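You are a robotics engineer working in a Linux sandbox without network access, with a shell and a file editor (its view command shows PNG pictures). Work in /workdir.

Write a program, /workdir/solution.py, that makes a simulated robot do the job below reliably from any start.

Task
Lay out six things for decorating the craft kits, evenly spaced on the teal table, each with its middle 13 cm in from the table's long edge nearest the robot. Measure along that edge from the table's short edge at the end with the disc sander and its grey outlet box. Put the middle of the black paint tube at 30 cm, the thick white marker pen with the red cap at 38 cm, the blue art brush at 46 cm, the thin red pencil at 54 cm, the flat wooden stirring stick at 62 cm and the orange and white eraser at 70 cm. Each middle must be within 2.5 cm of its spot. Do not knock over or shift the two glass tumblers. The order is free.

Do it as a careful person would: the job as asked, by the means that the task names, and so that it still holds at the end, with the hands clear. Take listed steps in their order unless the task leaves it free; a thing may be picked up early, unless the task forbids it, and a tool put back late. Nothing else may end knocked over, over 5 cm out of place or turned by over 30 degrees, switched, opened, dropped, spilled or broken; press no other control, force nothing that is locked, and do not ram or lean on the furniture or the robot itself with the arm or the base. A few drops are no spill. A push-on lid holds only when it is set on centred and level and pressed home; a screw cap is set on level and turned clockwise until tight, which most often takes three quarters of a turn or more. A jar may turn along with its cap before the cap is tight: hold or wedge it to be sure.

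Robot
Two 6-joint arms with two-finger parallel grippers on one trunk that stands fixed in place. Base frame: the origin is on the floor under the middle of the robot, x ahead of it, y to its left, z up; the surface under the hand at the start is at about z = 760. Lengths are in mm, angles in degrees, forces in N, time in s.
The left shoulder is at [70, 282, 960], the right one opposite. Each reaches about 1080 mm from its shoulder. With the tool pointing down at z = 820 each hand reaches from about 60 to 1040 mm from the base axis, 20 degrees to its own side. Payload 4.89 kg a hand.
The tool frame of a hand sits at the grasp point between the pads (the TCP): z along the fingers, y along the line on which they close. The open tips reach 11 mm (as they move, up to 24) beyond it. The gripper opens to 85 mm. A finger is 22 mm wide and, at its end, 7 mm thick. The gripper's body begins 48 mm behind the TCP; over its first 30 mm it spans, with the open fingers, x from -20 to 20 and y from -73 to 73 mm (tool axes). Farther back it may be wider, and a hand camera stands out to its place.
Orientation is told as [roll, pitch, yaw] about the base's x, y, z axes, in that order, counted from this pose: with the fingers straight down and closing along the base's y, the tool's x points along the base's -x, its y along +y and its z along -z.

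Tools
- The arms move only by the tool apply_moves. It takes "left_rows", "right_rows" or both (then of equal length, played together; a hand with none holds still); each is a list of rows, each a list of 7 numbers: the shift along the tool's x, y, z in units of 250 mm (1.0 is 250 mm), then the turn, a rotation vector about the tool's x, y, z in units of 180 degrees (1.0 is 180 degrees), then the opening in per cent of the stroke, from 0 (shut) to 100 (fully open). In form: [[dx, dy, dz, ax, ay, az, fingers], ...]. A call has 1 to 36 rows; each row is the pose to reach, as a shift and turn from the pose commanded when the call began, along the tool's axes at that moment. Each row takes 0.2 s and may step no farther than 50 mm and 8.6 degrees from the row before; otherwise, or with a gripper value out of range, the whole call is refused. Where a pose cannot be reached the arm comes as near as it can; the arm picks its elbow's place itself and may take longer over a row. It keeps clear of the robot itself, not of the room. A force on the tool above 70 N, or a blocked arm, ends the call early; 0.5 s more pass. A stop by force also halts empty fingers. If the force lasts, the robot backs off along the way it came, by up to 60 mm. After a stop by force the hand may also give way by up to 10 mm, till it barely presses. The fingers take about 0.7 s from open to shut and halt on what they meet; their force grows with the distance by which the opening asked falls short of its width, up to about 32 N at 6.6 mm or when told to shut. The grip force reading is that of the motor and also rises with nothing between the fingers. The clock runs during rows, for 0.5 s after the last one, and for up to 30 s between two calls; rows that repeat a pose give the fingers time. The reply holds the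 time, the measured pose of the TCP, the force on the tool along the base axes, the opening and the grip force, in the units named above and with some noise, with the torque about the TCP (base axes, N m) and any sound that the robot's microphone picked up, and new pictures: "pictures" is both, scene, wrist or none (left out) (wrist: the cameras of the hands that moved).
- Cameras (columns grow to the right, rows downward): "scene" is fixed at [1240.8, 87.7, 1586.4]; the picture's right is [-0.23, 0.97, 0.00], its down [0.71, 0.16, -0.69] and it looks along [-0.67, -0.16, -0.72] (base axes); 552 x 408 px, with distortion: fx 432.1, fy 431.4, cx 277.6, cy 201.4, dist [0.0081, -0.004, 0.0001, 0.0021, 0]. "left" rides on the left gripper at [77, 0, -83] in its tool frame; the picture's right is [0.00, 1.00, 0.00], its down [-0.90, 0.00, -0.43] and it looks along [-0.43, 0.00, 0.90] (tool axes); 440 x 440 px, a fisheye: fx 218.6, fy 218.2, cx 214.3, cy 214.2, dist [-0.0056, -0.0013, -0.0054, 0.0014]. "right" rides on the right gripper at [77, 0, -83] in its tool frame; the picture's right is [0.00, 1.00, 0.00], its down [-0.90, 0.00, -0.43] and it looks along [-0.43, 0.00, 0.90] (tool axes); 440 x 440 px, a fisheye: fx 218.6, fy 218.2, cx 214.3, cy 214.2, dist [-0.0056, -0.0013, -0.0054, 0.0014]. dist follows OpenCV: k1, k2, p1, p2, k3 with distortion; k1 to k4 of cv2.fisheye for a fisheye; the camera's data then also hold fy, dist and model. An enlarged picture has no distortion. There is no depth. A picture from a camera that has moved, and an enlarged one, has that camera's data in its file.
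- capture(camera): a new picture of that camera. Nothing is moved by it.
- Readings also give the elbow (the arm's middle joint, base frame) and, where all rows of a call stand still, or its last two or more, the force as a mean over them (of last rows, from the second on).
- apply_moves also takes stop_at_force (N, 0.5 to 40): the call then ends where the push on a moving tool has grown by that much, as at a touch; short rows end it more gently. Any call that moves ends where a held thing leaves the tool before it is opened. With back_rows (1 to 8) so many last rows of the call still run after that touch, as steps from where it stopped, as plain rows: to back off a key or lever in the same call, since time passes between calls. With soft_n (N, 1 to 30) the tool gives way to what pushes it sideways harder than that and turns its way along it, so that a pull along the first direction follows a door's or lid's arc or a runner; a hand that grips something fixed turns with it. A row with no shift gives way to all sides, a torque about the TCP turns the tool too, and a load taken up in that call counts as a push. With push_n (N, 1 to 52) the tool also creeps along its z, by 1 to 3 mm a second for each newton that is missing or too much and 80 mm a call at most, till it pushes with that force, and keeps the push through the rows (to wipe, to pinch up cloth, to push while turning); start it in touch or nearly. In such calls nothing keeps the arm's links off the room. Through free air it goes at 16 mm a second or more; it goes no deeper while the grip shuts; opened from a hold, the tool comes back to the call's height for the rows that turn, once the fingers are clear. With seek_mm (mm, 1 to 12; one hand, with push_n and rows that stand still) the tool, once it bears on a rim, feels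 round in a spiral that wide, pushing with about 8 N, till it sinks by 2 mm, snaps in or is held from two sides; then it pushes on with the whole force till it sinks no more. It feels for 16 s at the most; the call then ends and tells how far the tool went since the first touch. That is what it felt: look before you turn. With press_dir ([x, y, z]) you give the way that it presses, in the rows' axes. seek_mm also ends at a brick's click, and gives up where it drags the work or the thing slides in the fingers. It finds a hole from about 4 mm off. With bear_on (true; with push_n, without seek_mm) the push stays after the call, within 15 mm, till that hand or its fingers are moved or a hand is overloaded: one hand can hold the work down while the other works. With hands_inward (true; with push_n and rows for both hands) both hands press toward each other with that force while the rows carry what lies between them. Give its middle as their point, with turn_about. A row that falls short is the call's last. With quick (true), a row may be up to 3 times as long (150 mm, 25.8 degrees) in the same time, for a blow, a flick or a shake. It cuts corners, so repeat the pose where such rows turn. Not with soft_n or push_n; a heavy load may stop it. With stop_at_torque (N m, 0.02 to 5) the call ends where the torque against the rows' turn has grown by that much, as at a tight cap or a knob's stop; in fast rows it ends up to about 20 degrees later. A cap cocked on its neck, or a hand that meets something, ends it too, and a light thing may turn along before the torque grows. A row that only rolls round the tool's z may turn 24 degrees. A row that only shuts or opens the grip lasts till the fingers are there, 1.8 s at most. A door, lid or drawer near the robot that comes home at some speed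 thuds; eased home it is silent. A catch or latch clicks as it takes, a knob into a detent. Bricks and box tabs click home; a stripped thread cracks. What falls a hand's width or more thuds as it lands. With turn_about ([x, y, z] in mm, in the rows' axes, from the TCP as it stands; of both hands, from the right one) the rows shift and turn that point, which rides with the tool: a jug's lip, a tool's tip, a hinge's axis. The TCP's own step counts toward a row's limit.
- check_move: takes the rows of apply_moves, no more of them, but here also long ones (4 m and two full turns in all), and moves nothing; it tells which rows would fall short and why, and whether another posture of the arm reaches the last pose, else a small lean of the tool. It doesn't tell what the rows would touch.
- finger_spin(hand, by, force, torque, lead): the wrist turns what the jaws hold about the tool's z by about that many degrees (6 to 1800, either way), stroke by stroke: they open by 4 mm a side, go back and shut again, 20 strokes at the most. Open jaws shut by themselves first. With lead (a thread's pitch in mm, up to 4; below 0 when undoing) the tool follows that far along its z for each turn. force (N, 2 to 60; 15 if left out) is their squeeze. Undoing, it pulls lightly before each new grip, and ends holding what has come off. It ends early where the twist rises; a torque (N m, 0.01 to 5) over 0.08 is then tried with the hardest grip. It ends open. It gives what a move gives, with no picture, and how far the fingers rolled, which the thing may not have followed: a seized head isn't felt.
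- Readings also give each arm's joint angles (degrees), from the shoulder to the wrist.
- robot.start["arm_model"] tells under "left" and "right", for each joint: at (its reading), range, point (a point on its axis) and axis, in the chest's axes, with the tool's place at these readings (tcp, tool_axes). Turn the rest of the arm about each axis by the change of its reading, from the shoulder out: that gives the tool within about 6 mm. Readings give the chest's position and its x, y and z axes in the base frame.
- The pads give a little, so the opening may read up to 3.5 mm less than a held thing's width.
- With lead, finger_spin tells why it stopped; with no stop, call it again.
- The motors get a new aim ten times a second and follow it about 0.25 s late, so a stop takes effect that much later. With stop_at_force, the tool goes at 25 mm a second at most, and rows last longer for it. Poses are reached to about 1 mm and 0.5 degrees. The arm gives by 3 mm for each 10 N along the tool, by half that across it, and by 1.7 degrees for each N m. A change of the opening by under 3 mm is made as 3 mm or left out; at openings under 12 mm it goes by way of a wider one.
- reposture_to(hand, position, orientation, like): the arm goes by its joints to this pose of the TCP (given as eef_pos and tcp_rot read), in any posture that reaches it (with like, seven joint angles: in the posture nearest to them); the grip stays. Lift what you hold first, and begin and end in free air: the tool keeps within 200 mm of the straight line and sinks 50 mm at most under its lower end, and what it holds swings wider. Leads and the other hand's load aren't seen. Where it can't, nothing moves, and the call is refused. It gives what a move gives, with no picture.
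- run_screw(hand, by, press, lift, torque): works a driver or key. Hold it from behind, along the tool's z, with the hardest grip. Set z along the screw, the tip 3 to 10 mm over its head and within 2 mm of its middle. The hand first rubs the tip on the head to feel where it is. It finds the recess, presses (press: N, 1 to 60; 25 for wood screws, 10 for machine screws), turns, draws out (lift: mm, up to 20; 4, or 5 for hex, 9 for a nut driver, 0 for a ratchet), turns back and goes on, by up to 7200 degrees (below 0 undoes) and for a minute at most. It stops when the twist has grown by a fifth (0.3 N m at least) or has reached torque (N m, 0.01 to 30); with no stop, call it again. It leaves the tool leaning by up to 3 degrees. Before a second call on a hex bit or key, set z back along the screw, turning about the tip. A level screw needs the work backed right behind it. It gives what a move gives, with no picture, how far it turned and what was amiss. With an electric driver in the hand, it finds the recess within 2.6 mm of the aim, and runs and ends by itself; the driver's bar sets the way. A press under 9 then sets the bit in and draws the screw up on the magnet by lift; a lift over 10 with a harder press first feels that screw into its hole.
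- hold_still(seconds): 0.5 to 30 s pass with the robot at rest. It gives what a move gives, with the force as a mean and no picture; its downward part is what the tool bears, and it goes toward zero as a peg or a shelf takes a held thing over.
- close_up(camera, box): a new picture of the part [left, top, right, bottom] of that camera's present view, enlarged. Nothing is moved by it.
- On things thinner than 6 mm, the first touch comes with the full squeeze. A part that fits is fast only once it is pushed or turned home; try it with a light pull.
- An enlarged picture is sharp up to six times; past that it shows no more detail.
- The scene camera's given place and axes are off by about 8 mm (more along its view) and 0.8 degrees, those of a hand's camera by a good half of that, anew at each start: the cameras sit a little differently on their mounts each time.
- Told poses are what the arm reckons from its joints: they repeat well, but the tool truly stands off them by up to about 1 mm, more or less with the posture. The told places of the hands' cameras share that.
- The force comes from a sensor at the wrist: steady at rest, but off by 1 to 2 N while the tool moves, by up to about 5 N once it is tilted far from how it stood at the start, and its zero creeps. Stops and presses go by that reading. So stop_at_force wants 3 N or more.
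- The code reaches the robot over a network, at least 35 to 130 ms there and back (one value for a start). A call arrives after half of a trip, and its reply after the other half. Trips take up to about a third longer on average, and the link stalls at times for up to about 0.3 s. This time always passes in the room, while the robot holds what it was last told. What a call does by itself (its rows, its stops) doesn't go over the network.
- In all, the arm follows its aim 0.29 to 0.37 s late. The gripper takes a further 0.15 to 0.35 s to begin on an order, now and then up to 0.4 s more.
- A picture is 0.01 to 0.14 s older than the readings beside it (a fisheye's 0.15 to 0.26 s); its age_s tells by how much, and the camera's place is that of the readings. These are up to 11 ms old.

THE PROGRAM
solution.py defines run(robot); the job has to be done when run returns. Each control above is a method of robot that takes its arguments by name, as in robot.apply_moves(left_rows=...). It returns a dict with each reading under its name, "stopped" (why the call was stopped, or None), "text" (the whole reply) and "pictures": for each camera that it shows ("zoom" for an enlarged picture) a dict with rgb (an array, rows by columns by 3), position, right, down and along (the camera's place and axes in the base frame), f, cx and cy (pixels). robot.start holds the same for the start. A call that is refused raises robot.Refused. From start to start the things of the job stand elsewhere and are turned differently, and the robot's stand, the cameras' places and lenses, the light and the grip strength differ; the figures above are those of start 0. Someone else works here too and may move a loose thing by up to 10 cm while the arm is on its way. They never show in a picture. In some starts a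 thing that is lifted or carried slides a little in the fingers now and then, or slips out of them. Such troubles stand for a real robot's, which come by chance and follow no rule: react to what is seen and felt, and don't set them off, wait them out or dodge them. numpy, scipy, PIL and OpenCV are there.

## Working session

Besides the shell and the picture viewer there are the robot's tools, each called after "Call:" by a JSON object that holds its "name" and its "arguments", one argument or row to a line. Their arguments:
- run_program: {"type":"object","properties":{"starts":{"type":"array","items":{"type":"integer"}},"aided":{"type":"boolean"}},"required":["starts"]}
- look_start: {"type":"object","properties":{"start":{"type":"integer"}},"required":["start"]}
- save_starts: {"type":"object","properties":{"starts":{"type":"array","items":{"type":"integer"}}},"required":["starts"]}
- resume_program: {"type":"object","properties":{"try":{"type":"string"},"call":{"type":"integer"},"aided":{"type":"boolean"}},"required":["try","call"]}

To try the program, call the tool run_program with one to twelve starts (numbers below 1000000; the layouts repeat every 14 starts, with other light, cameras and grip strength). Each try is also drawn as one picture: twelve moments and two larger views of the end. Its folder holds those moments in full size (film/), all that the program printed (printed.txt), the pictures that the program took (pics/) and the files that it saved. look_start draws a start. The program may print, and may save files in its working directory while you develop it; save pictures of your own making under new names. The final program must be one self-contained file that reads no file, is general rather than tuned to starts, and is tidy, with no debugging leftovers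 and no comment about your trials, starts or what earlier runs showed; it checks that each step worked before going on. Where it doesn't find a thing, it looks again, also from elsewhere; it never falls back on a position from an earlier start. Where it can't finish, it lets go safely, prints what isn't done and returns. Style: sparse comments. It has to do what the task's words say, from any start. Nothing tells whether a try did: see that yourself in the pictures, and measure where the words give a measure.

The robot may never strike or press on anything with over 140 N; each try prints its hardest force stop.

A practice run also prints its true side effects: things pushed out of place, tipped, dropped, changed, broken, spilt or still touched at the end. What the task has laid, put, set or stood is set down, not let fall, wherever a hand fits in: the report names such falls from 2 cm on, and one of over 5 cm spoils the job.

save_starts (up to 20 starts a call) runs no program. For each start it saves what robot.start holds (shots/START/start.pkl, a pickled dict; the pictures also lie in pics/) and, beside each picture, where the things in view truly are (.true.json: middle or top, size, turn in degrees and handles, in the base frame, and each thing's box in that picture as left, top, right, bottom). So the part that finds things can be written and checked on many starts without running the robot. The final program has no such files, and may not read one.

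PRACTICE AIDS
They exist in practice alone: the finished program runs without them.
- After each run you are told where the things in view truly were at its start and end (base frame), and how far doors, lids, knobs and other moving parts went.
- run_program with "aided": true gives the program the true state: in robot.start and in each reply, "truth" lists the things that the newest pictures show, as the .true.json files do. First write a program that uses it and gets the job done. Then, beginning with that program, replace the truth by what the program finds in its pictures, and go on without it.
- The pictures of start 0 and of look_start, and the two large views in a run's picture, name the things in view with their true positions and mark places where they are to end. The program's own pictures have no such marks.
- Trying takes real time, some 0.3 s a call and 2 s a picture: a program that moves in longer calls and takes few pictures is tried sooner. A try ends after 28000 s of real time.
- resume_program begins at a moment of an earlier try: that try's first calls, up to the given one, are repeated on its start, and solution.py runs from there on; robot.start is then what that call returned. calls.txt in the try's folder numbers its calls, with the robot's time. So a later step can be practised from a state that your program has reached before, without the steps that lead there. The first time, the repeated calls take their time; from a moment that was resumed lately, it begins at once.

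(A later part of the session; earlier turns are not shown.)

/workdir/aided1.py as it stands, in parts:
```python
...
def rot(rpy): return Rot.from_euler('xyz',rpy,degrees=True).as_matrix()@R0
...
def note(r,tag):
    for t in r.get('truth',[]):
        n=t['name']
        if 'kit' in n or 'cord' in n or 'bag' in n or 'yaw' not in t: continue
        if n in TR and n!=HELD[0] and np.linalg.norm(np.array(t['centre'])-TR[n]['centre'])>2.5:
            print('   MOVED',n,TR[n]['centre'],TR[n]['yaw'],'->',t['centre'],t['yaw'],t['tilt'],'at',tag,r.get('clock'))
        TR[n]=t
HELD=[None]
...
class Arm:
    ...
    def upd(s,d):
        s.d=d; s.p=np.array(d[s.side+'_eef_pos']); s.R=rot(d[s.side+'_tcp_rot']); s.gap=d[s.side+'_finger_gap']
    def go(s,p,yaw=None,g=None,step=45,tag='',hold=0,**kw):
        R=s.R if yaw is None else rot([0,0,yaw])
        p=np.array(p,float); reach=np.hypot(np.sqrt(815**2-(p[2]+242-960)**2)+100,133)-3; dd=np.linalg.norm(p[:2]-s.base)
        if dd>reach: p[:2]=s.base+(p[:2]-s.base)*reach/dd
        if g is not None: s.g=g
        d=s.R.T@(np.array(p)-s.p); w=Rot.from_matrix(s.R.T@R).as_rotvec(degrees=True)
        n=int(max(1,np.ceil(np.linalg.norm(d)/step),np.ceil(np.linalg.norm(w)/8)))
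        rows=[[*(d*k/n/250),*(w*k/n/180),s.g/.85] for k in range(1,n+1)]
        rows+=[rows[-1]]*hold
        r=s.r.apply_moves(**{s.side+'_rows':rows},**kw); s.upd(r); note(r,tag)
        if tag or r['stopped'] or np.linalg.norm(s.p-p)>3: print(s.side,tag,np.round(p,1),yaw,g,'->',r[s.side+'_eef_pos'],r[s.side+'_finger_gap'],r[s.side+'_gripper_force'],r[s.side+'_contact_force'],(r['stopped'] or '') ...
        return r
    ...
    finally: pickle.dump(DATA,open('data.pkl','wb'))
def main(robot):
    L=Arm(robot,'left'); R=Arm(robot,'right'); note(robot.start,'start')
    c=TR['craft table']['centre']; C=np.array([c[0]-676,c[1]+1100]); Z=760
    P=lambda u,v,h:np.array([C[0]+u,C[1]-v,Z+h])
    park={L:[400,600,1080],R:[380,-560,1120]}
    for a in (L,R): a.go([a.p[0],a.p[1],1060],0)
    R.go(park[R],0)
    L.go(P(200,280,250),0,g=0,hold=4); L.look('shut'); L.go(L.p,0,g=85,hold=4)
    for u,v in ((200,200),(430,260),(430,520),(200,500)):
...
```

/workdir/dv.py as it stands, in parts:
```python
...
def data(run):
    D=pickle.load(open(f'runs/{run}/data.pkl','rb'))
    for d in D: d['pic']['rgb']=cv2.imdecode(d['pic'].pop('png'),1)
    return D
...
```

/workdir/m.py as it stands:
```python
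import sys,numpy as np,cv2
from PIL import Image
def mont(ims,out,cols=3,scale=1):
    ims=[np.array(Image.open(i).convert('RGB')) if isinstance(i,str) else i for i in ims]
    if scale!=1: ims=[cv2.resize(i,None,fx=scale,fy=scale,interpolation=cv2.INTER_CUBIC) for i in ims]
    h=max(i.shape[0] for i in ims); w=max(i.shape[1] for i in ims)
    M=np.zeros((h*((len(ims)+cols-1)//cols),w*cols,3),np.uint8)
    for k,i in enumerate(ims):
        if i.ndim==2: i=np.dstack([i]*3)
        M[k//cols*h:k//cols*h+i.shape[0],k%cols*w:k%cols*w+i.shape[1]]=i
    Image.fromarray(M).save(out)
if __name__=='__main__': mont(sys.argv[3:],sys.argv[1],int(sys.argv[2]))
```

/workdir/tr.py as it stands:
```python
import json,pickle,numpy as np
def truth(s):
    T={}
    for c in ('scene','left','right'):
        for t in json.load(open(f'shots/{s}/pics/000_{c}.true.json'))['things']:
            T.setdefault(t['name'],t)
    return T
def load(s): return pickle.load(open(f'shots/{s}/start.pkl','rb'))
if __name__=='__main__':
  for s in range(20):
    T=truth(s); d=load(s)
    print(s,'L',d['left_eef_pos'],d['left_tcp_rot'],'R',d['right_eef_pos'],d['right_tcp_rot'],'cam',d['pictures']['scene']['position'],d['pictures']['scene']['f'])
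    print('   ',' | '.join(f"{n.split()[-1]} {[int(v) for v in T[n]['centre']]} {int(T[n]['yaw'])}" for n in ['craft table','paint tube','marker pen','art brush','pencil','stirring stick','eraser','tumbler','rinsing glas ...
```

```bash
cd /workdir; python3 - <<'E'
s=open('aided1.py').read()
s=s[:s.index('def main(robot):')]+'''
def zoom(robot,cam,pt,half):
    p=robot.capture(camera=cam)['pictures'][cam] if cam!='scene' else robot.start['pictures']['scene']
    d=np.array(pt)-p['position']; x,y,z=d@p['right'],d@p['down'],d@p['along']
    k=1/z if cam=='scene' else np.arctan2(np.hypot(x,y),z)/np.hypot(x,y)
    u,v=p['cx']+p['f']*x*k,p['cy']+p['f']*y*k
    robot.close_up(camera=cam,box=[int(u-half),int(v-half),int(u+half),int(v+half)])
def main(robot):
    L=Arm(robot,'left'); a=Arm(robot,'right'); note(robot.start,'start'); Z=760
    L.go([400,600,1080],0); n='stirring stick'; HELD[0]=n
    a.go([*TR[n]['centre'][:2],Z+60],0,g=28)
    for k,(press,g,pitch) in enumerate(((0,14,0),(-.7,14,0),(-1.2,14,0),(-1.2,0,0),(0,14,-15),(-.7,14,-15),(0,0,-15),(0,14,-30),(0,0,-30))):
        q=np.array(TR[n]['centre'][:2])+[24*np.sin(np.radians(pitch)),0]; PITCH[0]=pitch
        a.go([*q,Z+34],0,g=26,hold=2)
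        a.go([*q,Z+18],0,step=4,stop_at_force=4); z=a.p[2]
        if k==0: zoom(robot,'right',[*q,Z],36); zoom(robot,'scene',[*q,Z+10],35)
        if press: r=a.go([*a.p[:2],z-press],0)
        r=robot.hold_still(seconds=.5); a.upd(r); f0=r['right_contact_force'][2]; z1=a.p[2]
        r=robot.apply_moves(right_rows=[[0,0,0,0,0,0,g/.85]]*4); a.upd(r); a.g=g
        if k in (0,2,4): zoom(robot,'right',[*q,Z],36); zoom(robot,'scene',[*q,Z+10],35)
        s=f"TEST pitch {pitch} press {press} g {g} touch {z} pressed {z1} {f0} shut z {a.p[2]} gap {a.gap} gf {r['right_gripper_force']} f {r['right_contact_force']}"
        r=a.go([*q,Z+40],0,step=6); 
        print(s,'| up',a.gap,r['right_gripper_force'],TR[n]['centre'],TR[n]['tilt'],bool(r['stopped']))
        if a.gap>15:
            r=a.go(a.p,0,g=0,hold=4); print('TEST   then shut',a.gap,r['right_gripper_force'],TR[n]['centre'],TR[n]['tilt'],bool(r['stopped']))
            a.go([*q,Z+18],0,step=4,stop_at_force=4)
        a.go(a.p,0,g=28,hold=3)
PITCH=[0]
'''
s=s.replace("if tag or r['stopped'] or np.linalg.norm(s.p-p)>3:","if tag:").replace("rot([0,0,yaw])","rot([0,PITCH[0],yaw])")
open('solution.py','w').write(s)
E
```

```text
(no output)
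```

Call:
{"name": "run_program", "arguments": {
  "starts": [0],
  "aided": true
}}

```text
start 0: the program ran to its end; ended at 97 s after 80 calls; force stops 0; side effects: none; picture: runs/007_start0/film.png
truly, at the start (base frame, mm): paint tube middle [429.0, -290.0, 775.0], turned 160.0 degrees; craft table middle [1016.0, -500.0, 739.0], turned 90.0 degrees; marker pen middle [645.0, 202.0, 769.0], turned -180.0 degrees; art brush middle [537.0, 89.0, 765.0], turned 180.0 degrees; pencil middle [586.0, -25.0, 764.0], turned 180.0 degrees; stirring stick middle [772.0, -57.0, 761.0], turned 180.0 degrees; eraser middle [375.0, -129.0, 766.0], turned -180.0 degrees; tumbler middle [470.0, -610.0, 806.0], turned -113.0 degrees; rinsing glass middle [771.0, 333.0, 806.0], turned 64.0 degrees; disc sander plug middle [532.0, 450.0, 845.0], turned 90.0 degrees; craft kit in cellophane middle [635.0, -231.0, 765.0], turned 66.0 degrees; disc sander cord middle [693.0, 422.0, 768.0]; craft kit in cellophane middle [654.0, -358.0, 768.0], turned 68.0 degrees; craft kit in cellophane middle [791.0, -277.0, 771.0], turned 66.0 degrees
truly, at the end (base frame, mm): paint tube middle [429.0, -290.0, 775.0], turned 160.0 degrees; craft table middle [1016.0, -500.0, 739.0], turned 90.0 degrees; marker pen middle [645.0, 202.0, 769.0], turned -180.0 degrees; art brush middle [537.0, 89.0, 765.0], turned 180.0 degrees; pencil middle [586.0, -25.0, 764.0], turned 180.0 degrees; stirring stick middle [774.0, -32.0, 761.0], turned 180.0 degrees; eraser middle [375.0, -129.0, 766.0], turned -180.0 degrees; tumbler middle [470.0, -610.0, 806.0], turned -113.0 degrees; rinsing glass middle [771.0, 333.0, 806.0], turned 64.0 degrees; craft kit in cellophane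 middle [635.0, -231.0, 765.0], turned 66.0 degrees; weighing tray middle [1040.0, -55.0, 770.0], turned -180.0 degrees; craft kit in cellophane middle [791.0, -277.0, 771.0], turned 66.0 degrees; kitchen scale middle [1020.0, 130.0, 769.0], turned 94.0 degrees; disc sander plug middle [532.0, 450.0, 845.0], turned 90.0 degrees; craft kit in cellophane middle [654.0, -358.0, 768.0], turned 68.0 degrees; craft kit in cellophane middle [777.0, -420.0, 773.0], turned 75.0 degrees
TEST pitch 0 press 0 g 14 touch 783.8 pressed 783.8 0.2 shut z 785.8 gap 14.0 gf 0.1 f [-0.1, -0.3, 3.3] | up 14.0 0.1 [772.0, -56.0, 761.0] 0 False
TEST pitch 0 press -0.7 g 14 touch 783.8 pressed 783.8 0.4 shut z 785.9 gap 14.0 gf 0.0 f [-0.5, 0.5, 2.7] | up 14.0 0.1 [772.0, -56.0, 761.0] 0 False
TEST pitch 0 press -1.2 g 14 touch 783.6 pressed 784.9 -0.2 shut z 786.1 gap 14.0 gf 0.0 f [0.2, 0.1, 2.6] | up 14.0 0.2 [772.0, -55.0, 761.0] 0 False
TEST pitch 0 press -1.2 g 0 touch 783.8 pressed 784.8 -0.1 shut z 785.6 gap 0.0 gf 22.1 f [0.3, 0.1, 2.5] | up 0.0 24.8 [772.0, -55.0, 761.0] 0 True
TEST pitch -15 press 0 g 14 touch 785.9 pressed 785.9 -0.1 shut z 786.3 gap 18.0 gf 12.6 f [0.6, 0.2, 2.0] | up 18.0 12.2 [772.0, -55.0, 774.0] 1 False
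TEST   then shut 17.6 31.2 [773.0, -55.0, 774.0] 1 False
TEST pitch -15 press -0.7 g 14 touch 785.8 pressed 786.7 -0.7 shut z 786.7 gap 17.2 gf 10.6 f [0.3, -0.1, -0.8] | up 17.2 10.7 [773.0, -55.0, 774.0] 0 False
TEST   then shut 2.4 0.1 [773.0, -40.0, 761.0] 0 True
TEST pitch -15 press 0 g 0 touch 785.9 pressed 785.9 -0.7 shut z 787.5 gap 0.0 gf 22.3 f [-0.1, 0.3, 2.5] | up 0.0 26.1 [774.0, -32.0, 761.0] 0 True
TEST pitch -30 press 0 g 14 touch 786.0 pressed 786.0 -0.8 shut z 786.4 gap 18.0 gf 12.2 f [0.8, -0.5, -0.7] | up 18.0 11.5 [775.0, -32.0, 774.0] 0 False
TEST   then shut 18.0 31.6 [775.0, -32.0, 774.0] 0 False
TEST pitch -30 press 0 g 0 touch 785.8 pressed 785.8 -0.9 shut z 786.2 gap 18.0 gf 32.1 f [0.7, -0.8, 0.3] | up 18.0 31.9 [774.0, -32.0, 774.0] 0 False
TEST   then shut 18.0 31.9 [774.0, -32.0, 774.0] 1 False
```

```bash
cd /workdir; python3 m.py v/a.png 4 runs/007_start0/pics/*zoom.png
```

```text
(no output)
```

View /workdir/v/a.png

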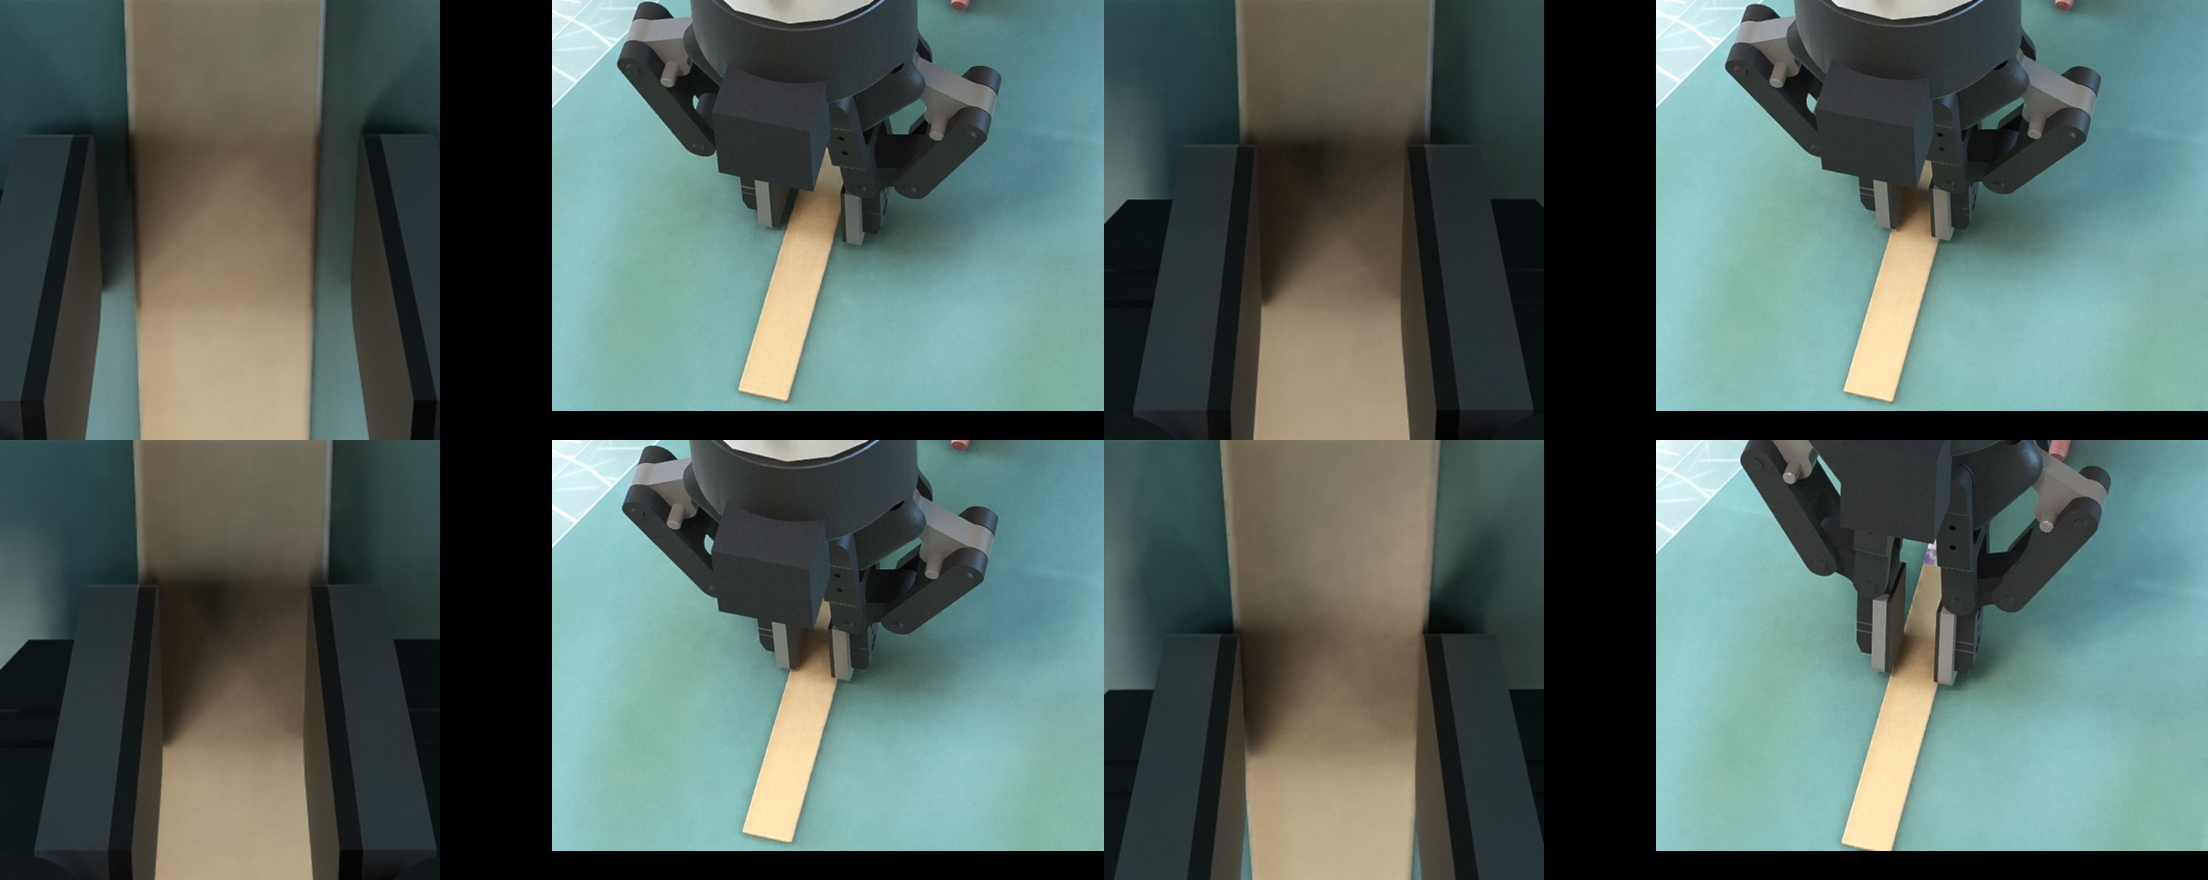

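```bash
cd /workdir; python3 - <<'E'
s=open('aided1.py').read()
s=s[:s.index('def main(robot):')]+'''
def main(robot):
    L=Arm(robot,'left'); a=Arm(robot,'right'); note(robot.start,'start'); Z=760
    L.go([400,600,1080],0); n='stirring stick'; HELD[0]=n
    PITCH[0]=-20
    a.go([*TR[n]['centre'][:2],Z+90],0,g=28)
    for pitch in (-20,-25,-30,-36):
      for press,g,off in ((0,12,0),(1,12,40),(0,0,-40),(1,0,0),(2,0,0),(-.5,0,0)):
        PITCH[0]=pitch; sn,cs=np.sin(np.radians(-pitch)),np.cos(np.radians(pitch))
        q=np.array(TR[n]['centre'][:2])+[off-24*sn+11*cs,0]
        a.go([*q,Z+36],0,g=28,hold=2)
        a.go([*q,Z+18],0,step=4,stop_at_force=4); z=a.p[2]
        if press: r=a.go([*a.p[:2],z-press],0)
        r=robot.apply_moves(right_rows=[[0,0,0,0,0,0,g/.85]]*4); a.upd(r); a.g=g
        s=f"TEST pitch {pitch} press {press} g {g} off {off} touch {z} shut z {a.p[2]} gap {a.gap} gf {r['right_gripper_force']} f {r['right_contact_force'][2]}"
        r=a.go([*q,Z+42],0,step=8); 
        if not r['stopped']: r=a.go([q[0]-60,q[1],Z+42],0)
        if not r['stopped']: r=a.go([*q,Z+42],0)
        print(s,'| up',a.gap,TR[n]['centre'],TR[n]['tilt'],bool(r['stopped']))
        if a.gap>15: a.go([*q,Z+18],0,step=4,stop_at_force=4)
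        a.go(a.p,0,g=28,hold=3)
PITCH=[0]
'''
s=s.replace("if tag or r['stopped'] or np.linalg.norm(s.p-p)>3:","if tag:").replace("rot([0,0,yaw])","rot([0,PITCH[0],yaw])").replace("if dd>reach:","if 0:")
open('solution.py','w').write(s)
E
```

```text
(no output)
```

Call:
{"name": "run_program", "arguments": {
  "starts": [14],
  "aided": true
}}

```text
start 14: the program ran to its end; ended at 307 s after 210 calls; force stops 0; side effects: none; picture: runs/008_start14/film.png
truly, at the start (base frame, mm): paint tube middle [429.0, -290.0, 775.0], turned 160.0 degrees; craft table middle [1016.0, -500.0, 739.0], turned 90.0 degrees; marker pen middle [645.0, 202.0, 769.0], turned -180.0 degrees; art brush middle [537.0, 89.0, 765.0], turned 180.0 degrees; pencil middle [586.0, -25.0, 764.0], turned 180.0 degrees; stirring stick middle [772.0, -57.0, 761.0], turned 180.0 degrees; eraser middle [375.0, -129.0, 766.0], turned -180.0 degrees; tumbler middle [470.0, -610.0, 806.0], turned -113.0 degrees; rinsing glass middle [771.0, 333.0, 806.0], turned 64.0 degrees; disc sander cord middle [693.0, 422.0, 768.0]; disc sander plug middle [532.0, 450.0, 845.0], turned 90.0 degrees; craft kit in cellophane middle [635.0, -231.0, 765.0], turned 66.0 degrees; sanding disc middle [1035.0, 390.0, 865.0], turned to 0.0 degrees (shut 0.0, open 360.0); craft kit in cellophane middle [654.0, -358.0, 768.0], turned 68.0 degrees; craft kit in cellophane middle [791.0, -277.0, 771.0], turned 66.0 degrees; kitchen scale middle [1020.0, 130.0, 769.0], turned 94.0 degrees
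truly, at the end (base frame, mm): paint tube middle [429.0, -290.0, 775.0], turned 160.0 degrees; craft table middle [1016.0, -500.0, 739.0], turned 90.0 degrees; marker pen middle [645.0, 202.0, 769.0], turned -180.0 degrees; art brush middle [537.0, 89.0, 765.0], turned 180.0 degrees; pencil middle [586.0, -25.0, 764.0], turned 180.0 degrees; stirring stick middle [775.0, -56.0, 761.0], turned 180.0 degrees; eraser middle [375.0, -129.0, 766.0], turned -180.0 degrees; tumbler middle [470.0, -610.0, 806.0], turned -113.0 degrees; rinsing glass middle [771.0, 333.0, 806.0], turned 64.0 degrees; craft kit in cellophane middle [635.0, -231.0, 765.0], turned 66.0 degrees; weighing tray middle [1040.0, -55.0, 770.0], turned -180.0 degrees; craft kit in cellophane middle [791.0, -277.0, 771.0], turned 66.0 degrees; kitchen scale middle [1020.0, 130.0, 769.0], turned 94.0 degrees; disc sander plug middle [532.0, 450.0, 845.0], turned 90.0 degrees; craft kit in cellophane middle [654.0, -358.0, 768.0], turned 68.0 degrees; craft kit in cellophane middle [777.0, -420.0, 773.0], turned 75.0 degrees
truly, parts that move: sanding disc turns from 0 (shut) to 360 (open) degrees: 0 at the start, 0 to 0 on the way, 0 at the end
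f 26.6 f 5.3 | up 17.9 [773.0, -58.0, 776.0] 0 False
TEST pitch -20 press 2 g 0 off 0 touch 785.8 shut z 786.2 gap 17.9 gf 33.0 f 5.7 | up 17.9 [772.0, -57.0, 776.0] 0 False
TEST pitch -20 press -0.5 g 0 off 0 touch 785.7 shut z 786.5 gap 17.9 gf 34.0 f 0.1 | up 17.9 [772.0, -57.0, 777.0] 0 False
TEST pitch -25 press 0 g 12 off 0 touch 786.0 shut z 786.3 gap 17.9 gf 19.6 f 3.1 | up 17.9 [772.0, -57.0, 777.0] 0 False
TEST pitch -25 press 1 g 12 off 40 touch 786.0 shut z 786.4 gap 17.9 gf 19.3 f 3.3 | up 17.9 [773.0, -57.0, 776.0] 0 False
TEST pitch -25 press 0 g 0 off -40 touch 785.8 shut z 786.3 gap 17.9 gf 34.5 f 1.9 | up 17.9 [774.0, -56.0, 777.0] 0 False
TEST pitch -25 press 1 g 0 off 0 touch 785.9 shut z 786.2 gap 17.9 gf 33.6 f 4.1 | up 17.9 [772.0, -57.0, 777.0] 0 False
TEST pitch -25 press 2 g 0 off 0 touch 786.0 shut z 786.5 gap 17.9 gf 33.7 f 4.7 | up 17.9 [772.0, -57.0, 776.0] 0 False
TEST pitch -25 press -0.5 g 0 off 0 touch 786.0 shut z 786.4 gap 17.9 gf 34.1 f 2.1 | up 17.9 [772.0, -57.0, 777.0] 0 False
TEST pitch -30 press 0 g 12 off 0 touch 785.9 shut z 786.4 gap 17.9 gf 19.7 f 2.9 | up 17.9 [773.0, -56.0, 776.0] 0 False
TEST pitch -30 press 1 g 12 off 40 touch 785.8 shut z 786.1 gap 17.9 gf 19.5 f 4.7 | up 17.9 [774.0, -56.0, 777.0] 0 False
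TEST pitch -30 press 0 g 0 off -40 touch 785.6 shut z 786.4 gap 17.9 gf 34.1 f 2.8 | up 17.9 [774.0, -56.0, 776.0] 0 False
TEST pitch -30 press 1 g 0 off 0 touch 785.8 shut z 786.2 gap 17.9 gf 33.6 f 3.0 | up 17.9 [774.0, -56.0, 777.0] 0 False
TEST pitch -30 press 2 g 0 off 0 touch 785.7 shut z 786.3 gap 17.9 gf 34.1 f 4.4 | up 17.9 [775.0, -56.0, 776.0] 0 False
TEST pitch -30 press -0.5 g 0 off 0 touch 785.7 shut z 786.6 gap 17.9 gf 33.4 f 2.4 | up 17.9 [775.0, -56.0, 777.0] 1 False
TEST pitch -36 press 0 g 12 off 0 touch 785.3 shut z 785.9 gap 17.9 gf 19.4 f 3.0 | up 17.9 [776.0, -56.0, 777.0] 0 False
TEST pitch -36 press 1 g 12 off 40 touch 785.4 shut z 785.8 gap 17.9 gf 20.4 f 4.9 | up 17.9 [776.0, -56.0, 777.0] 0 False
TEST pitch -36 press 0 g 0 off -40 touch 785.4 shut z 785.9 gap 17.9 gf 34.0 f 1.7 | up 17.9 [776.0, -55.0, 777.0] 0 False
TEST pitch -36 press 1 g 0 off 0 touch 785.3 shut z 785.9 gap 17.9 gf 34.0 f 3.2 | up 17.9 [776.0, -56.0, 778.0] 0 False
TEST pitch -36 press 2 g 0 off 0 touch 785.1 shut z 785.6 gap 17.9 gf 31.4 f 6.1 | up 17.9 [776.0, -55.0, 777.0] 0 False
TEST pitch -36 press -0.5 g 0 off 0 touch 785.3 shut z 785.9 gap 17.9 gf 33.5 f 0.1 | up 17.9 [775.0, -56.0, 778.0] 0 False
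```

```bash
cd /workdir; head -4 runs/008_start14/printed.txt; python3 - <<'E'
from tr import *
import cv2
from m import mont
# lens spread and the gripper's silhouette in ray space
acc=np.zeros((500,500)); n=0
for s in range(20):
    d=load(s)
    for c in ('left','right'):
        p=d['pictures'][c]
        if c=='left': print(s,p['f'],p['fy'],p['cx'],p['cy'],p['dist'],p['rgb'].shape, np.round(p['position']-d[c+'_eef_pos']))
        gx,gy=np.meshgrid((np.arange(500)-250)/200,(np.arange(500)-250)/200)
        im=cv2.remap(p['rgb'],(p['cx']+p['f']*gx).astype('f4'),(p['cy']+p['fy']*gy).astype('f4'),1)
        acc+=im.max(2)<38; n+=1
im=np.dstack([(acc/n)**.5*255]*3).astype('u1')
im=cv2.resize(im,None,fx=2,fy=2)
for k in range(0,1000,80):
    k+=20; cv2.line(im,(k,0),(k,999),(255,0,0),1); cv2.line(im,(0,k),(999,k),(255,0,0),1); cv2.putText(im,'%.1f'%((k-500)/400),(k,14),0,.5,(0,160,0),1); cv2.putText(im,'%.1f'%((k-500)/400),(0,k),0,.5,(0,160,0),1)
mont([im],'v/a.png',1)
E
```

```text
TEST pitch -20 press 0 g 12 off 0 touch 785.9 shut z 786.4 gap 17.9 gf 19.9 f 2.9 | up 17.9 [772.0, -58.0, 776.0] 1 False
TEST pitch -20 press 1 g 12 off 40 touch 785.9 shut z 786.3 gap 17.9 gf 19.8 f 4.0 | up 17.9 [771.0, -58.0, 776.0] 1 False
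TEST pitch -20 press 0 g 0 off -40 touch 785.8 shut z 786.3 gap 17.9 gf 33.4 f 1.6 | up 17.9 [772.0, -57.0, 777.0] 0 False
TEST pitch -20 press 1 g 0 off 0 touch 785.8 shut z 786.3 gap 17.9 gf 26.6 f 5.3 | up 17.9 [773.0, -58.0, 776.0] 0 False
0 218.6 218.2 214.3 214.2 [-0.0056 -0.0013 -0.0054  0.0014] (440, 440, 3) [-77.   0.  83.]
1 218.6 218.2 214.3 214.2 [-0.0056 -0.0013 -0.0054  0.0014] (440, 440, 3) [-76.   0.  83.]
2 218.6 218.2 214.3 214.2 [-0.0056 -0.0013 -0.0054  0.0014] (440, 440, 3) [-76.   0.  82.]
3 218.6 218.2 214.3 214.2 [-0.0056 -0.0013 -0.0054  0.0014] (440, 440, 3) [-77.  -1.  82.]
4 218.6 218.2 214.3 214.2 [-0.0056 -0.0013 -0.0054  0.0014] (440, 440, 3) [-76.  -0.  83.]
5 218.6 218.2 214.3 214.2 [-0.0056 -0.0013 -0.0054  0.0014] (440, 440, 3) [-77.  -0.  83.]
6 218.6 218.2 214.3 214.2 [-0.0056 -0.0013 -0.0054  0.0014] (440, 440, 3) [-77.   0.  83.]
7 218.6 218.2 214.3 214.2 [-0.0056 -0.0013 -0.0054  0.0014] (440, 440, 3) [-77.   0.  83.]
8 218.6 218.2 214.3 214.2 [-0.0056 -0.0013 -0.0054  0.0014] (440, 440, 3) [-77.   0.  83.]
9 218.6 218.2 214.3 214.2 [-0.0056 -0.0013 -0.0054  0.0014] (440, 440, 3) [-77.  -1.  83.]
10 218.6 218.2 214.3 214.2 [-0.0056 -0.0013 -0.0054  0.0014] (440, 440, 3) [-77.   0.  83.]
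11 218.6 218.2 214.3 214.2 [-0.0056 -0.0013 -0.0054  0.0014] (440, 440, 3) [-77.   0.  82.]
12 218.6 218.2 214.3 214.2 [-0.0056 -0.0013 -0.0054  0.0014] (440, 440, 3) [-77.   0.  82.]
13 218.6 218.2 214.3 214.2 [-0.0056 -0.0013 -0.0054  0.0014] (440, 440, 3) [-77.  -0.  83.]
14 218.6 218.2 214.3 214.2 [-0.0056 -0.0013 -0.0054  0.0014] (440, 440, 3) [-76.   0.  82.]
15 218.6 218.2 214.3 214.2 [-0.0056 -0.0013 -0.0054  0.0014] (440, 440, 3) [-76.   0.  82.]
16 218.6 218.2 214.3 214.2 [-0.0056 -0.0013 -0.0054  0.0014] (440, 440, 3) [-76.  -0.  82.]
17 218.6 218.2 214.3 214.2 [-0.0056 -0.0013 -0.0054  0.0014] (440, 440, 3) [-77.  -0.  82.]
18 218.6 218.2 214.3 214.2 [-0.0056 -0.0013 -0.0054  0.0014] (440, 440, 3) [-77.  -0.  83.]
19 218.6 218.2 214.3 214.2 [-0.0056 -0.0013 -0.0054  0.0014] (440, 440, 3) [-77.   0.  83.]
```

View /workdir/v/a.png

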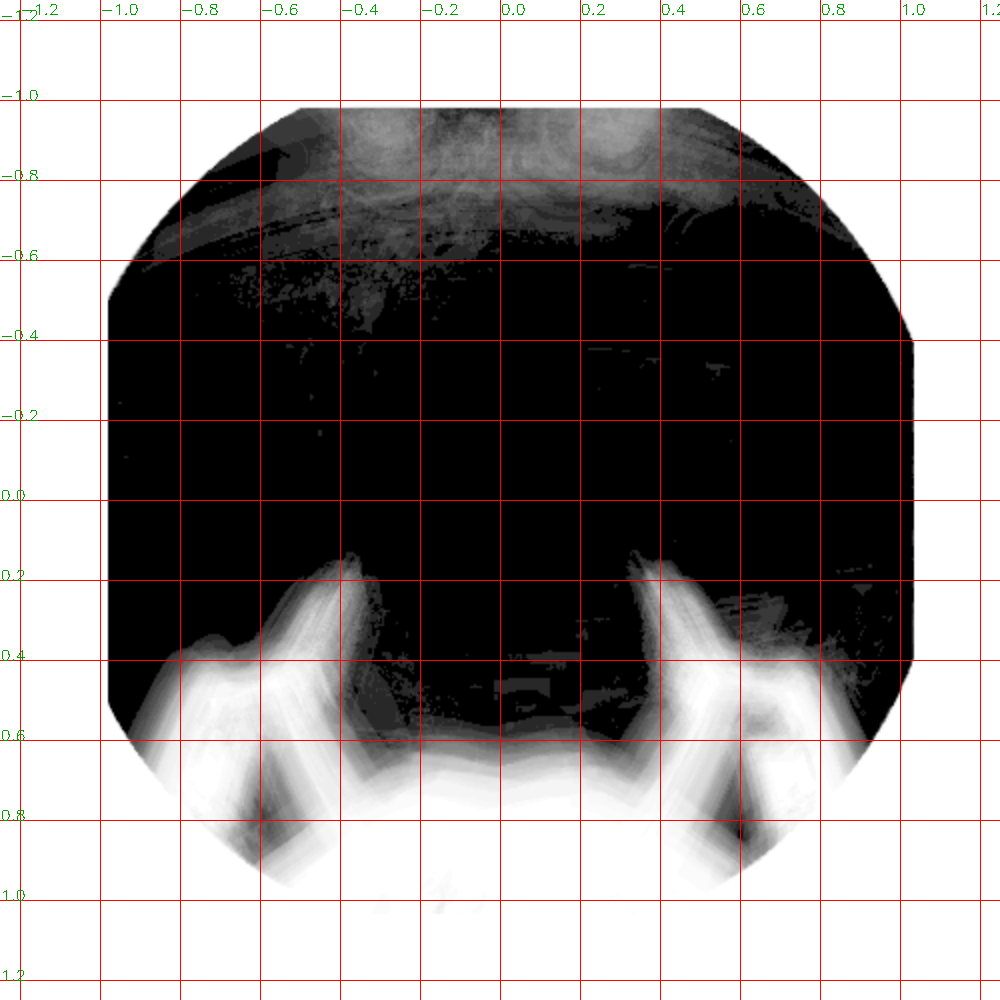

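```bash
cd /workdir; cat > per.py <<'E'
import numpy as np, cv2
from scipy import ndimage as ndi

class View:
    def __init__(s,pic,tcp=None,R=None,shift=None):
        s.rgb=pic['rgb']; s.pic=pic
        s.axes=np.array([pic['right'],pic['down'],pic['along']]); s.pos=np.array(pic['position'],float)
        s.tcp,s.R=tcp,R
        if shift is not None: s.pos=s.pos+R@shift
    def rays(s,P):
        q=(P-s.pos)@s.axes.T; r=np.maximum(np.hypot(q[...,0],q[...,1]),1e-6); d=s.pic.get('dist')
        if s.pic.get('model')=='fisheye':
            t=np.arctan2(r,q[...,2]); t2=t*t
            k=t*(1+t2*(d[0]+t2*(d[1]+t2*(d[2]+t2*d[3]))))/r
        else:
            k=1/np.maximum(q[...,2],1)
            if d is not None: r2=(r*k)**2; k=k*(1+r2*(d[0]+r2*d[1]))
        return q[...,0]*k,q[...,1]*k
    def pixels(s,P):
        a,b=s.rays(P); p=s.pic
        return p['cx']+p['f']*a,p['cy']+p.get('fy',p['f'])*b

def mount_shift(v,gap):
    inner,outer,end=gap/2,gap/2+7.3,10.8
    edges=[((11,inner+1,end),(11,outer-1,end),(0,0,1.2)),((9,inner,end),(-9,inner,end),(0,-.8,0)),
           ((-11,inner,end-2),(-11,inner,end-25),(0,-.8,0)),((11,outer,end-2),(11,outer,end-16),(0,.8,0))]
    P=np.concatenate([np.linspace(a,b,8) for a,b,_ in edges]); N=np.repeat([n for *_,n in edges],8,0)
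    P=np.r_[P,P*[1,-1,1]]; N=np.r_[N,N*[1,-1,1]]
    g=cv2.GaussianBlur(v.rgb[...,1].astype('f4'),(0,0),.7)
    best=np.zeros(3)
    for span,step in ((10,1),(1,.2)):
        ax=np.arange(-span,span+.01,step); T=best+np.stack(np.meshgrid(ax,ax,ax),-1).reshape(-1,1,3)
        val=[]
        for sgn in (1,-1):
            u,w=v.pixels(v.tcp+(P+sgn*N-T)@v.R.T)
            val.append(ndi.map_coordinates(g,[w,u],order=1))
        sc=((val[0]-val[1])/(val[0]+val[1]+60)).mean(1); best=T[sc.argmax(),0]
    return best,sc.max()
E
cat > t1.py <<'E'
from per import *; from dv import data
import time
for run in ('005_start0','005_start4','005_start7'):
    D=data(run)
    for side in ('left','right'):
        S=[]
        for d in D:
            if d['side']==side and d['gap']>84 and len(S)<6:
                t,sc=mount_shift(View(d['pic'],d['tcp'],d['R']),d['gap']); S.append([*t,sc])
        S=np.array(S); print(run,side,np.round(np.median(S,0),2),np.round(S.std(0),2))
E
time python3 t1.py
```

```text
005_start0 left [ 2.2  -2.1   2.4   0.23] [1.92 1.06 1.96 0.05]
005_start0 right [-2.4  -0.1   5.8   0.23] [0.24 0.35 0.49 0.02]
005_start4 left [3.1  3.   8.2  0.19] [2.29 0.21 6.7  0.04]
005_start4 right [ 1.3  -3.1   4.8   0.21] [0.32 0.15 0.25 0.02]
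005_start7 left [-0.3   1.1   0.6   0.23] [1.46 0.79 2.43 0.04]
005_start7 right [-0.7  -2.8  -0.    0.22] [0.37 0.21 0.77 0.02]
real	0m5.330s
user	0m4.831s
sys	0m0.495s
```

```bash
cd /workdir; cat >> per.py <<'E'

FINGERS=np.array([(.27,.2),(.31,.1),(.45,.11),(.62,.3),(.85,.31),(1.3,.8),(1.3,1.3),(0,1.3),(0,.53),(.27,.53)])
def visible(v,P):
    u,w=v.pixels(P); h,wd=v.rgb.shape[:2]; p=v.pic
    m=np.ones((h,wd),'u1'); m[[0,-1]]=0; m[:,[0,-1]]=0
    if p.get('model')=='fisheye':
        yy,xx=np.mgrid[:h,:wd]; m[np.hypot(xx-p['cx'],yy-p['cy'])>1.06*p['f']]=0
        for sg in (1,-1): cv2.fillPoly(m,[(FINGERS*[sg*p['f'],p['f']]+[p['cx'],p['cy']]).astype('i4')],0)
    return cv2.remap(m,u.astype('f4'),w.astype('f4'),cv2.INTER_NEAREST)>0
def patch(v,c,yaw,L,W,z,res=1):
    a=np.radians(yaw); e=np.array([np.cos(a),np.sin(a)]); n=np.array([-e[1],e[0]])
    s,t=np.meshgrid(np.arange(-L,L+.01,res),np.arange(-W,W+.01,res),indexing='ij')
    P=np.dstack([c[0]+s*e[0]+t*n[0],c[1]+s*e[1]+t*n[1],s*0+z]); u,w=v.pixels(P)
    return cv2.remap(v.rgb,u.astype('f4'),w.astype('f4'),cv2.INTER_LINEAR),visible(v,P)
E
cat > ds.py <<'E'
from per import *; from dv import data; import tr, json
R0=np.diag([-1.,1,-1])
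def shots(ss):
    out=[]
    for s in ss:
        d=tr.load(s); T=tr.truth(s)
        for c in ('left','right'):
            out.append(dict(tag='start',run=f's{s}',side=c,pic=d['pictures'][c],truth=T,tcp=np.array(d[c+'_eef_pos']),R=R0,gap=85.2))
    return out
def runs(rs):
    out=[]
    for r in rs:
        for d in data(r): d['run']=r; out.append(d)
    return out
NAMES=['paint tube','marker pen','art brush','pencil','stirring stick','eraser']
E
cat > t2.py <<'E'
from ds import *; from m import mont
D=shots(range(20)); rows=[]
for n in NAMES:
    ims=[]
    for d in D:
        t=d['truth'][n]; v=View(d['pic']); im,m=patch(v,t['centre'],t['yaw'],125,28,t['centre'][2])
        if m[40:-40,20:-20].mean()>.95 and np.linalg.norm(v.pos[:2]-t['centre'][:2])<340: ims.append(im)
    im=np.hstack(ims[:30]); rows.append(im[{'eraser':slice(80,170),'paint tube':slice(40,210),'marker pen':slice(40,210),'stirring stick':slice(35,215),'pencil':slice(25,225)}.get(n,slice(None))])
w=max(r.shape[1] for r in rows)
mont([np.vstack([np.pad(r,((0,0),(0,w-r.shape[1]),(0,0))) for r in rows])],'v/a.png',1,1.2)
E
python3 t2.py
```

```text
(no output)
```

View /workdir/v/a.png

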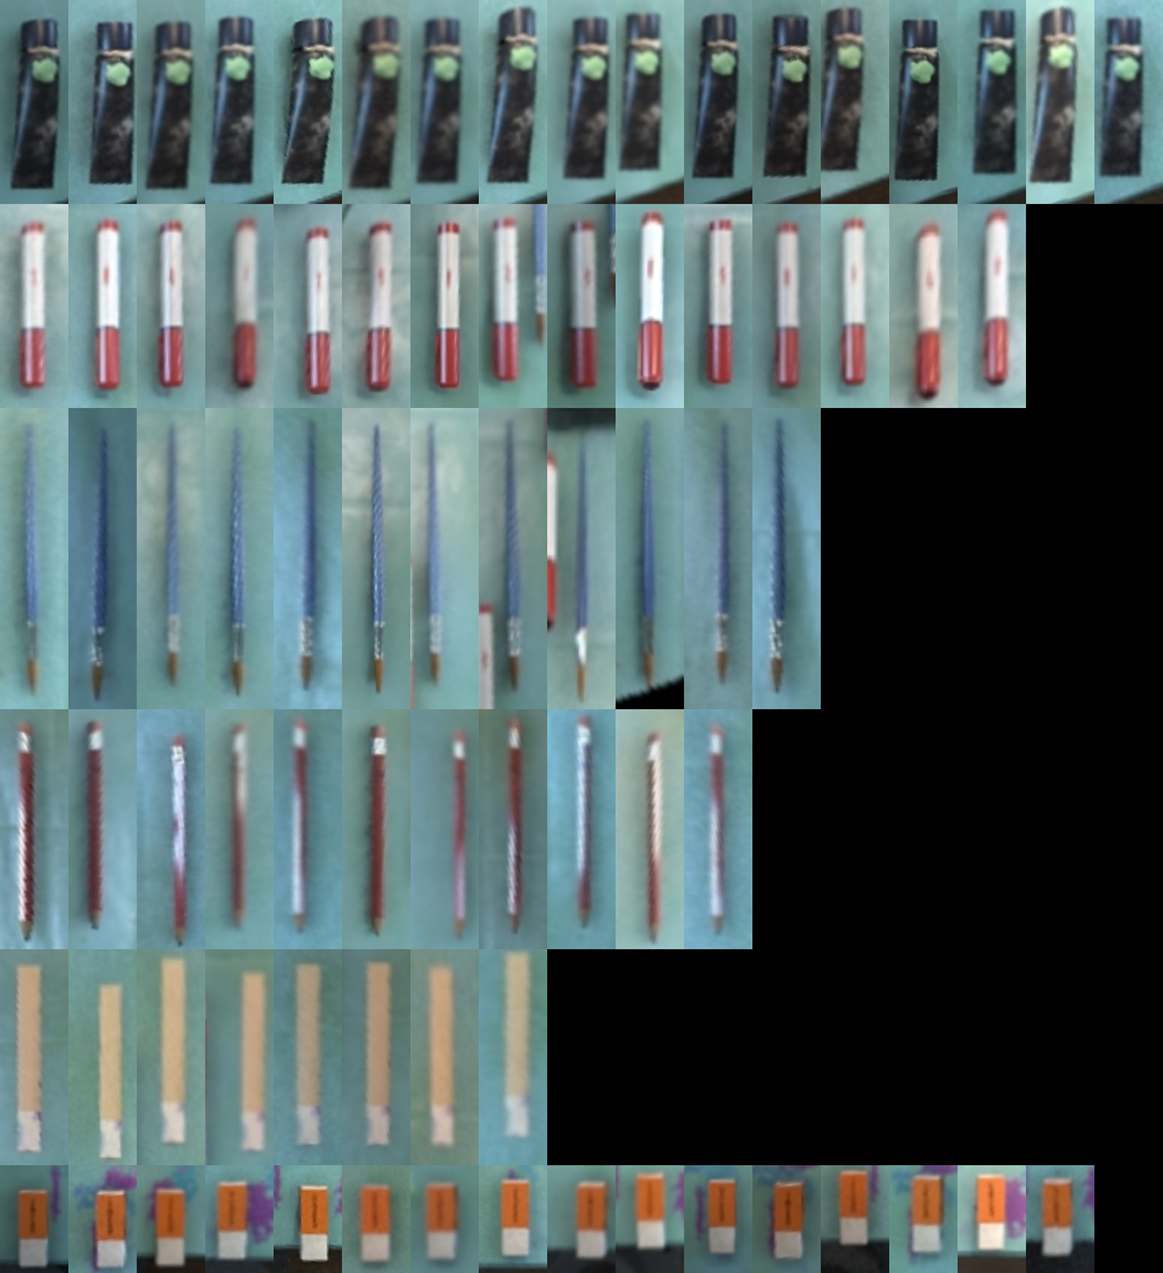

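```bash
cd /workdir; cat >> per.py <<'E'

from scipy.optimize import minimize
TEAL,RED,WHITE,BLACK=(110,160,158),(165,60,65),(205,205,200),(40,42,50)
BLUE,STEEL,WOOD,ORANGE=(75,105,155),(150,160,168),(200,178,145),(200,110,50)
LOOKS={
 'paint tube':(16,[(-69,-40,30,30,BLACK),(-40,-34,30,30,(140,125,110)),(-34,69,32,37,BLACK),(-32,-14,17,17,(130,180,125))]),
 'marker pen':(9,[(-67,-61,15,15,RED),(-61,19,17,17,WHITE),(19,67,19,18,RED)]),
 'art brush':(5,[(-112,20,3,9,BLUE),(20,55,9,8,BLUE),(55,85,7,6,STEEL),(85,112,7,3,(140,100,60))]),
 'pencil':(4,[(-86,-80,7,7,(170,110,120)),(-80,-66,8,8,WHITE),(-66,72,8,8,(135,65,70)),(72,86,7,1,(160,130,105))]),
 'stirring stick':(2,[(-75,45,18,18,WOOD),(45,75,18,18,WHITE)]),
 'eraser':(9,[(-31,-28,22,22,WHITE),(-28,10,22,22,ORANGE),(10,31,22,22,WHITE)])}
def features(rgb):
    r,g,b=np.moveaxis(np.log(np.asarray(rgb,'f4')+20),-1,0)
    return np.stack([.45*g,r-g,1.5*(b-g)],-1)
def painted(name,res,blur):
    parts=LOOKS[name][1]; L=np.ceil((parts[0][0]*-1+8)/res); W=np.ceil((max(max(p[2:4]) for p in parts)/2+8)/res); k=4
    s,t=np.meshgrid((np.arange(k*(2*L+1))-(k*(2*L+1)-1)/2)*res/k,(np.arange(k*(2*W+1))-(k*(2*W+1)-1)/2)*res/k,indexing='ij')
    im=np.full(s.shape+(3,),TEAL,'f4')
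    for a,b,wa,wb,col in parts: im[(s>=a)&(s<b)&(abs(t)<(wa+(wb-wa)*(s-a)/(b-a))/2)]=col
    im=cv2.resize(cv2.GaussianBlur(im,(0,0),blur*k/res),None,fx=1/k,fy=1/k,interpolation=cv2.INTER_AREA)
    s,t=np.meshgrid(np.arange(-L,L+1)*res,np.arange(-W,W+1)*res,indexing='ij')
    return s,t,features(im)
def refine(v,name,pose,z0=760):
    s,t,T=painted(name,1.5,1.3); z=z0+LOOKS[name][0]
    if not hasattr(v,'F'): v.F=features(cv2.GaussianBlur(v.rgb,(0,0),.6))
    def pts(p):
        c,sn=np.cos(np.radians(p[2])),np.sin(np.radians(p[2]))
        return np.dstack([p[0]+s*c-t*sn,p[1]+s*sn+t*c,s*0+z])
    m=visible(v,pts(pose))
    if m.mean()<.3: return pose,0,0,m.mean()
    Tm=T[m]-T[m].mean(0); nT=np.linalg.norm(Tm)
    def fit(p):
        u,w=v.pixels(pts(p)); F=cv2.remap(v.F,u.astype('f4'),w.astype('f4'),cv2.INTER_LINEAR)[m]; F=F-F.mean(0)
        d=(F*Tm).sum(); return d/(np.linalg.norm(F)*nT+1e-6),d/nT**2
    r=minimize(lambda p:-fit(p)[0],pose,method='Nelder-Mead',options=dict(initial_simplex=np.array(pose)+np.r_[np.zeros((1,3)),np.diag([4,4,2.5])],xatol=.1,fatol=1e-4,maxfev=200))
    return (r.x,*fit(r.x),m.mean())
E
cat > t3.py <<'E'
from ds import *; from m import mont
D=runs(['005_start0','005_start4','005_start7']); D=[d for d in D if d['gap']>84]
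for run in {d['run'] for d in D}:
    for side in ('left','right'):
        S=[d for d in D if d['run']==run and d['side']==side]
        v=View(S[0]['pic'],S[0]['tcp'],S[0]['R']); v.rgb=np.percentile([d['pic']['rgb'] for d in S[:6]],75,axis=0).astype('u1')
        t,sc=mount_shift(v,85.2); print(run,side,t,sc)
        for d in S: d['shift']=t
ims=[]
for n in NAMES:
    acc=[];E={0:[],1:[]}
    for d in D:
        t=d['truth'][n]
        if n not in d['seen']: continue
        for cal in (0,1):
            v=View(d['pic'],d['tcp'],d['R'],d['shift']*cal)
            if np.linalg.norm(v.pos[:2]-t['centre'][:2])>(v.pos[2]-760)*.6: continue
            p,sc,amp,vis=refine(v,n,[*t['centre'][:2],t['yaw']])
            if vis<.98: continue
            a=np.radians(t['yaw']); e=p[:2]-t['centre'][:2]; E[cal].append([e@[np.cos(a),np.sin(a)],e@[-np.sin(a),np.cos(a)],p[2]-t['yaw'],sc,amp])
            if cal:
                im,m=patch(v,p,p[2],125,28,760+LOOKS[n][0],.25); bg=np.median(im[:,np.r_[0:30,-30:0]].reshape(-1,3),0); acc.append(im/bg*TEAL)
    for c in E: print(n,c,len(E[c]),np.round(np.mean(E[c],0),2),np.round(np.std(E[c],0),2),np.round(np.min(E[c],0)[3:],2))
    A=np.median(acc,0); np.save(f'v/avg_{n}.npy',A); A=A.clip(0,255).astype('u1')
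    for k in range(-120,121,10): cv2.line(A,(0,500+4*k),(14,500+4*k),(255,255,0),1); cv2.putText(A,str(k),(15,504+4*k),0,.35,(255,255,0),1)
    ims.append(A)
mont(ims,'v/a.png',6)
E
time python3 t3.py
```

```text
005_start4 left [ 7.4  3.4 -6.2] 0.2027011
005_start4 right [ 1.4 -3.   4.8] 0.22158328
005_start0 left [ 2.2 -2.2  2.8] 0.23273617
005_start0 right [-2.4  0.4  5. ] 0.24497136
005_start7 left [-1.   1.8  1.2] 0.22203422
005_start7 right [-0.4 -2.4 -1. ] 0.22573143
paint tube 0 19 [-7.1   0.24  0.19  0.72  0.56] [4.64 3.51 2.02 0.04 0.04] [0.67 0.5 ]
paint tube 1 19 [-6.07  0.86  0.16  0.72  0.56] [3.74 1.82 2.06 0.04 0.04] [0.67 0.5 ]
marker pen 0 25 [-1.85  4.18 -0.51  0.88  0.66] [3.7  4.04 0.46 0.03 0.07] [0.82 0.55]
marker pen 1 25 [ 1.13  3.03 -0.51  0.88  0.66] [1.23 1.82 0.43 0.03 0.07] [0.82 0.55]
art brush 0 24 [-2.19  2.2  -0.52  0.85  0.76] [4.15 3.25 0.75 0.04 0.07] [0.76 0.61]
art brush 1 24 [ 0.26  1.5  -0.52  0.85  0.76] [0.99 1.28 0.75 0.04 0.06] [0.77 0.62]
pencil 0 23 [ 2.11  0.4  -0.07  0.91  0.78] [3.08 2.99 0.3  0.08 0.19] [0.66 0.42]
pencil 1 23 [ 3.12  0.7  -0.09  0.91  0.78] [0.9  0.98 0.28 0.08 0.19] [0.67 0.42]
stirring stick 0 43 [-0.12 -1.24  0.12  0.92  0.79] [2.12 2.02 0.22 0.02 0.05] [0.89 0.63]
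stirring stick 1 43 [0.74 0.24 0.11 0.92 0.79] [0.86 0.86 0.22 0.02 0.05] [0.89 0.63]
eraser 0 20 [-0.54 -0.15 -0.23  0.91  0.74] [3.04 4.07 0.88 0.05 0.12] [0.83 0.59]
eraser 1 19 [-0.11  0.21 -0.25  0.91  0.73] [0.91 1.35 0.81 0.05 0.12] [0.82 0.59]
real	0m14.207s
user	0m12.514s
sys	0m1.987s
```

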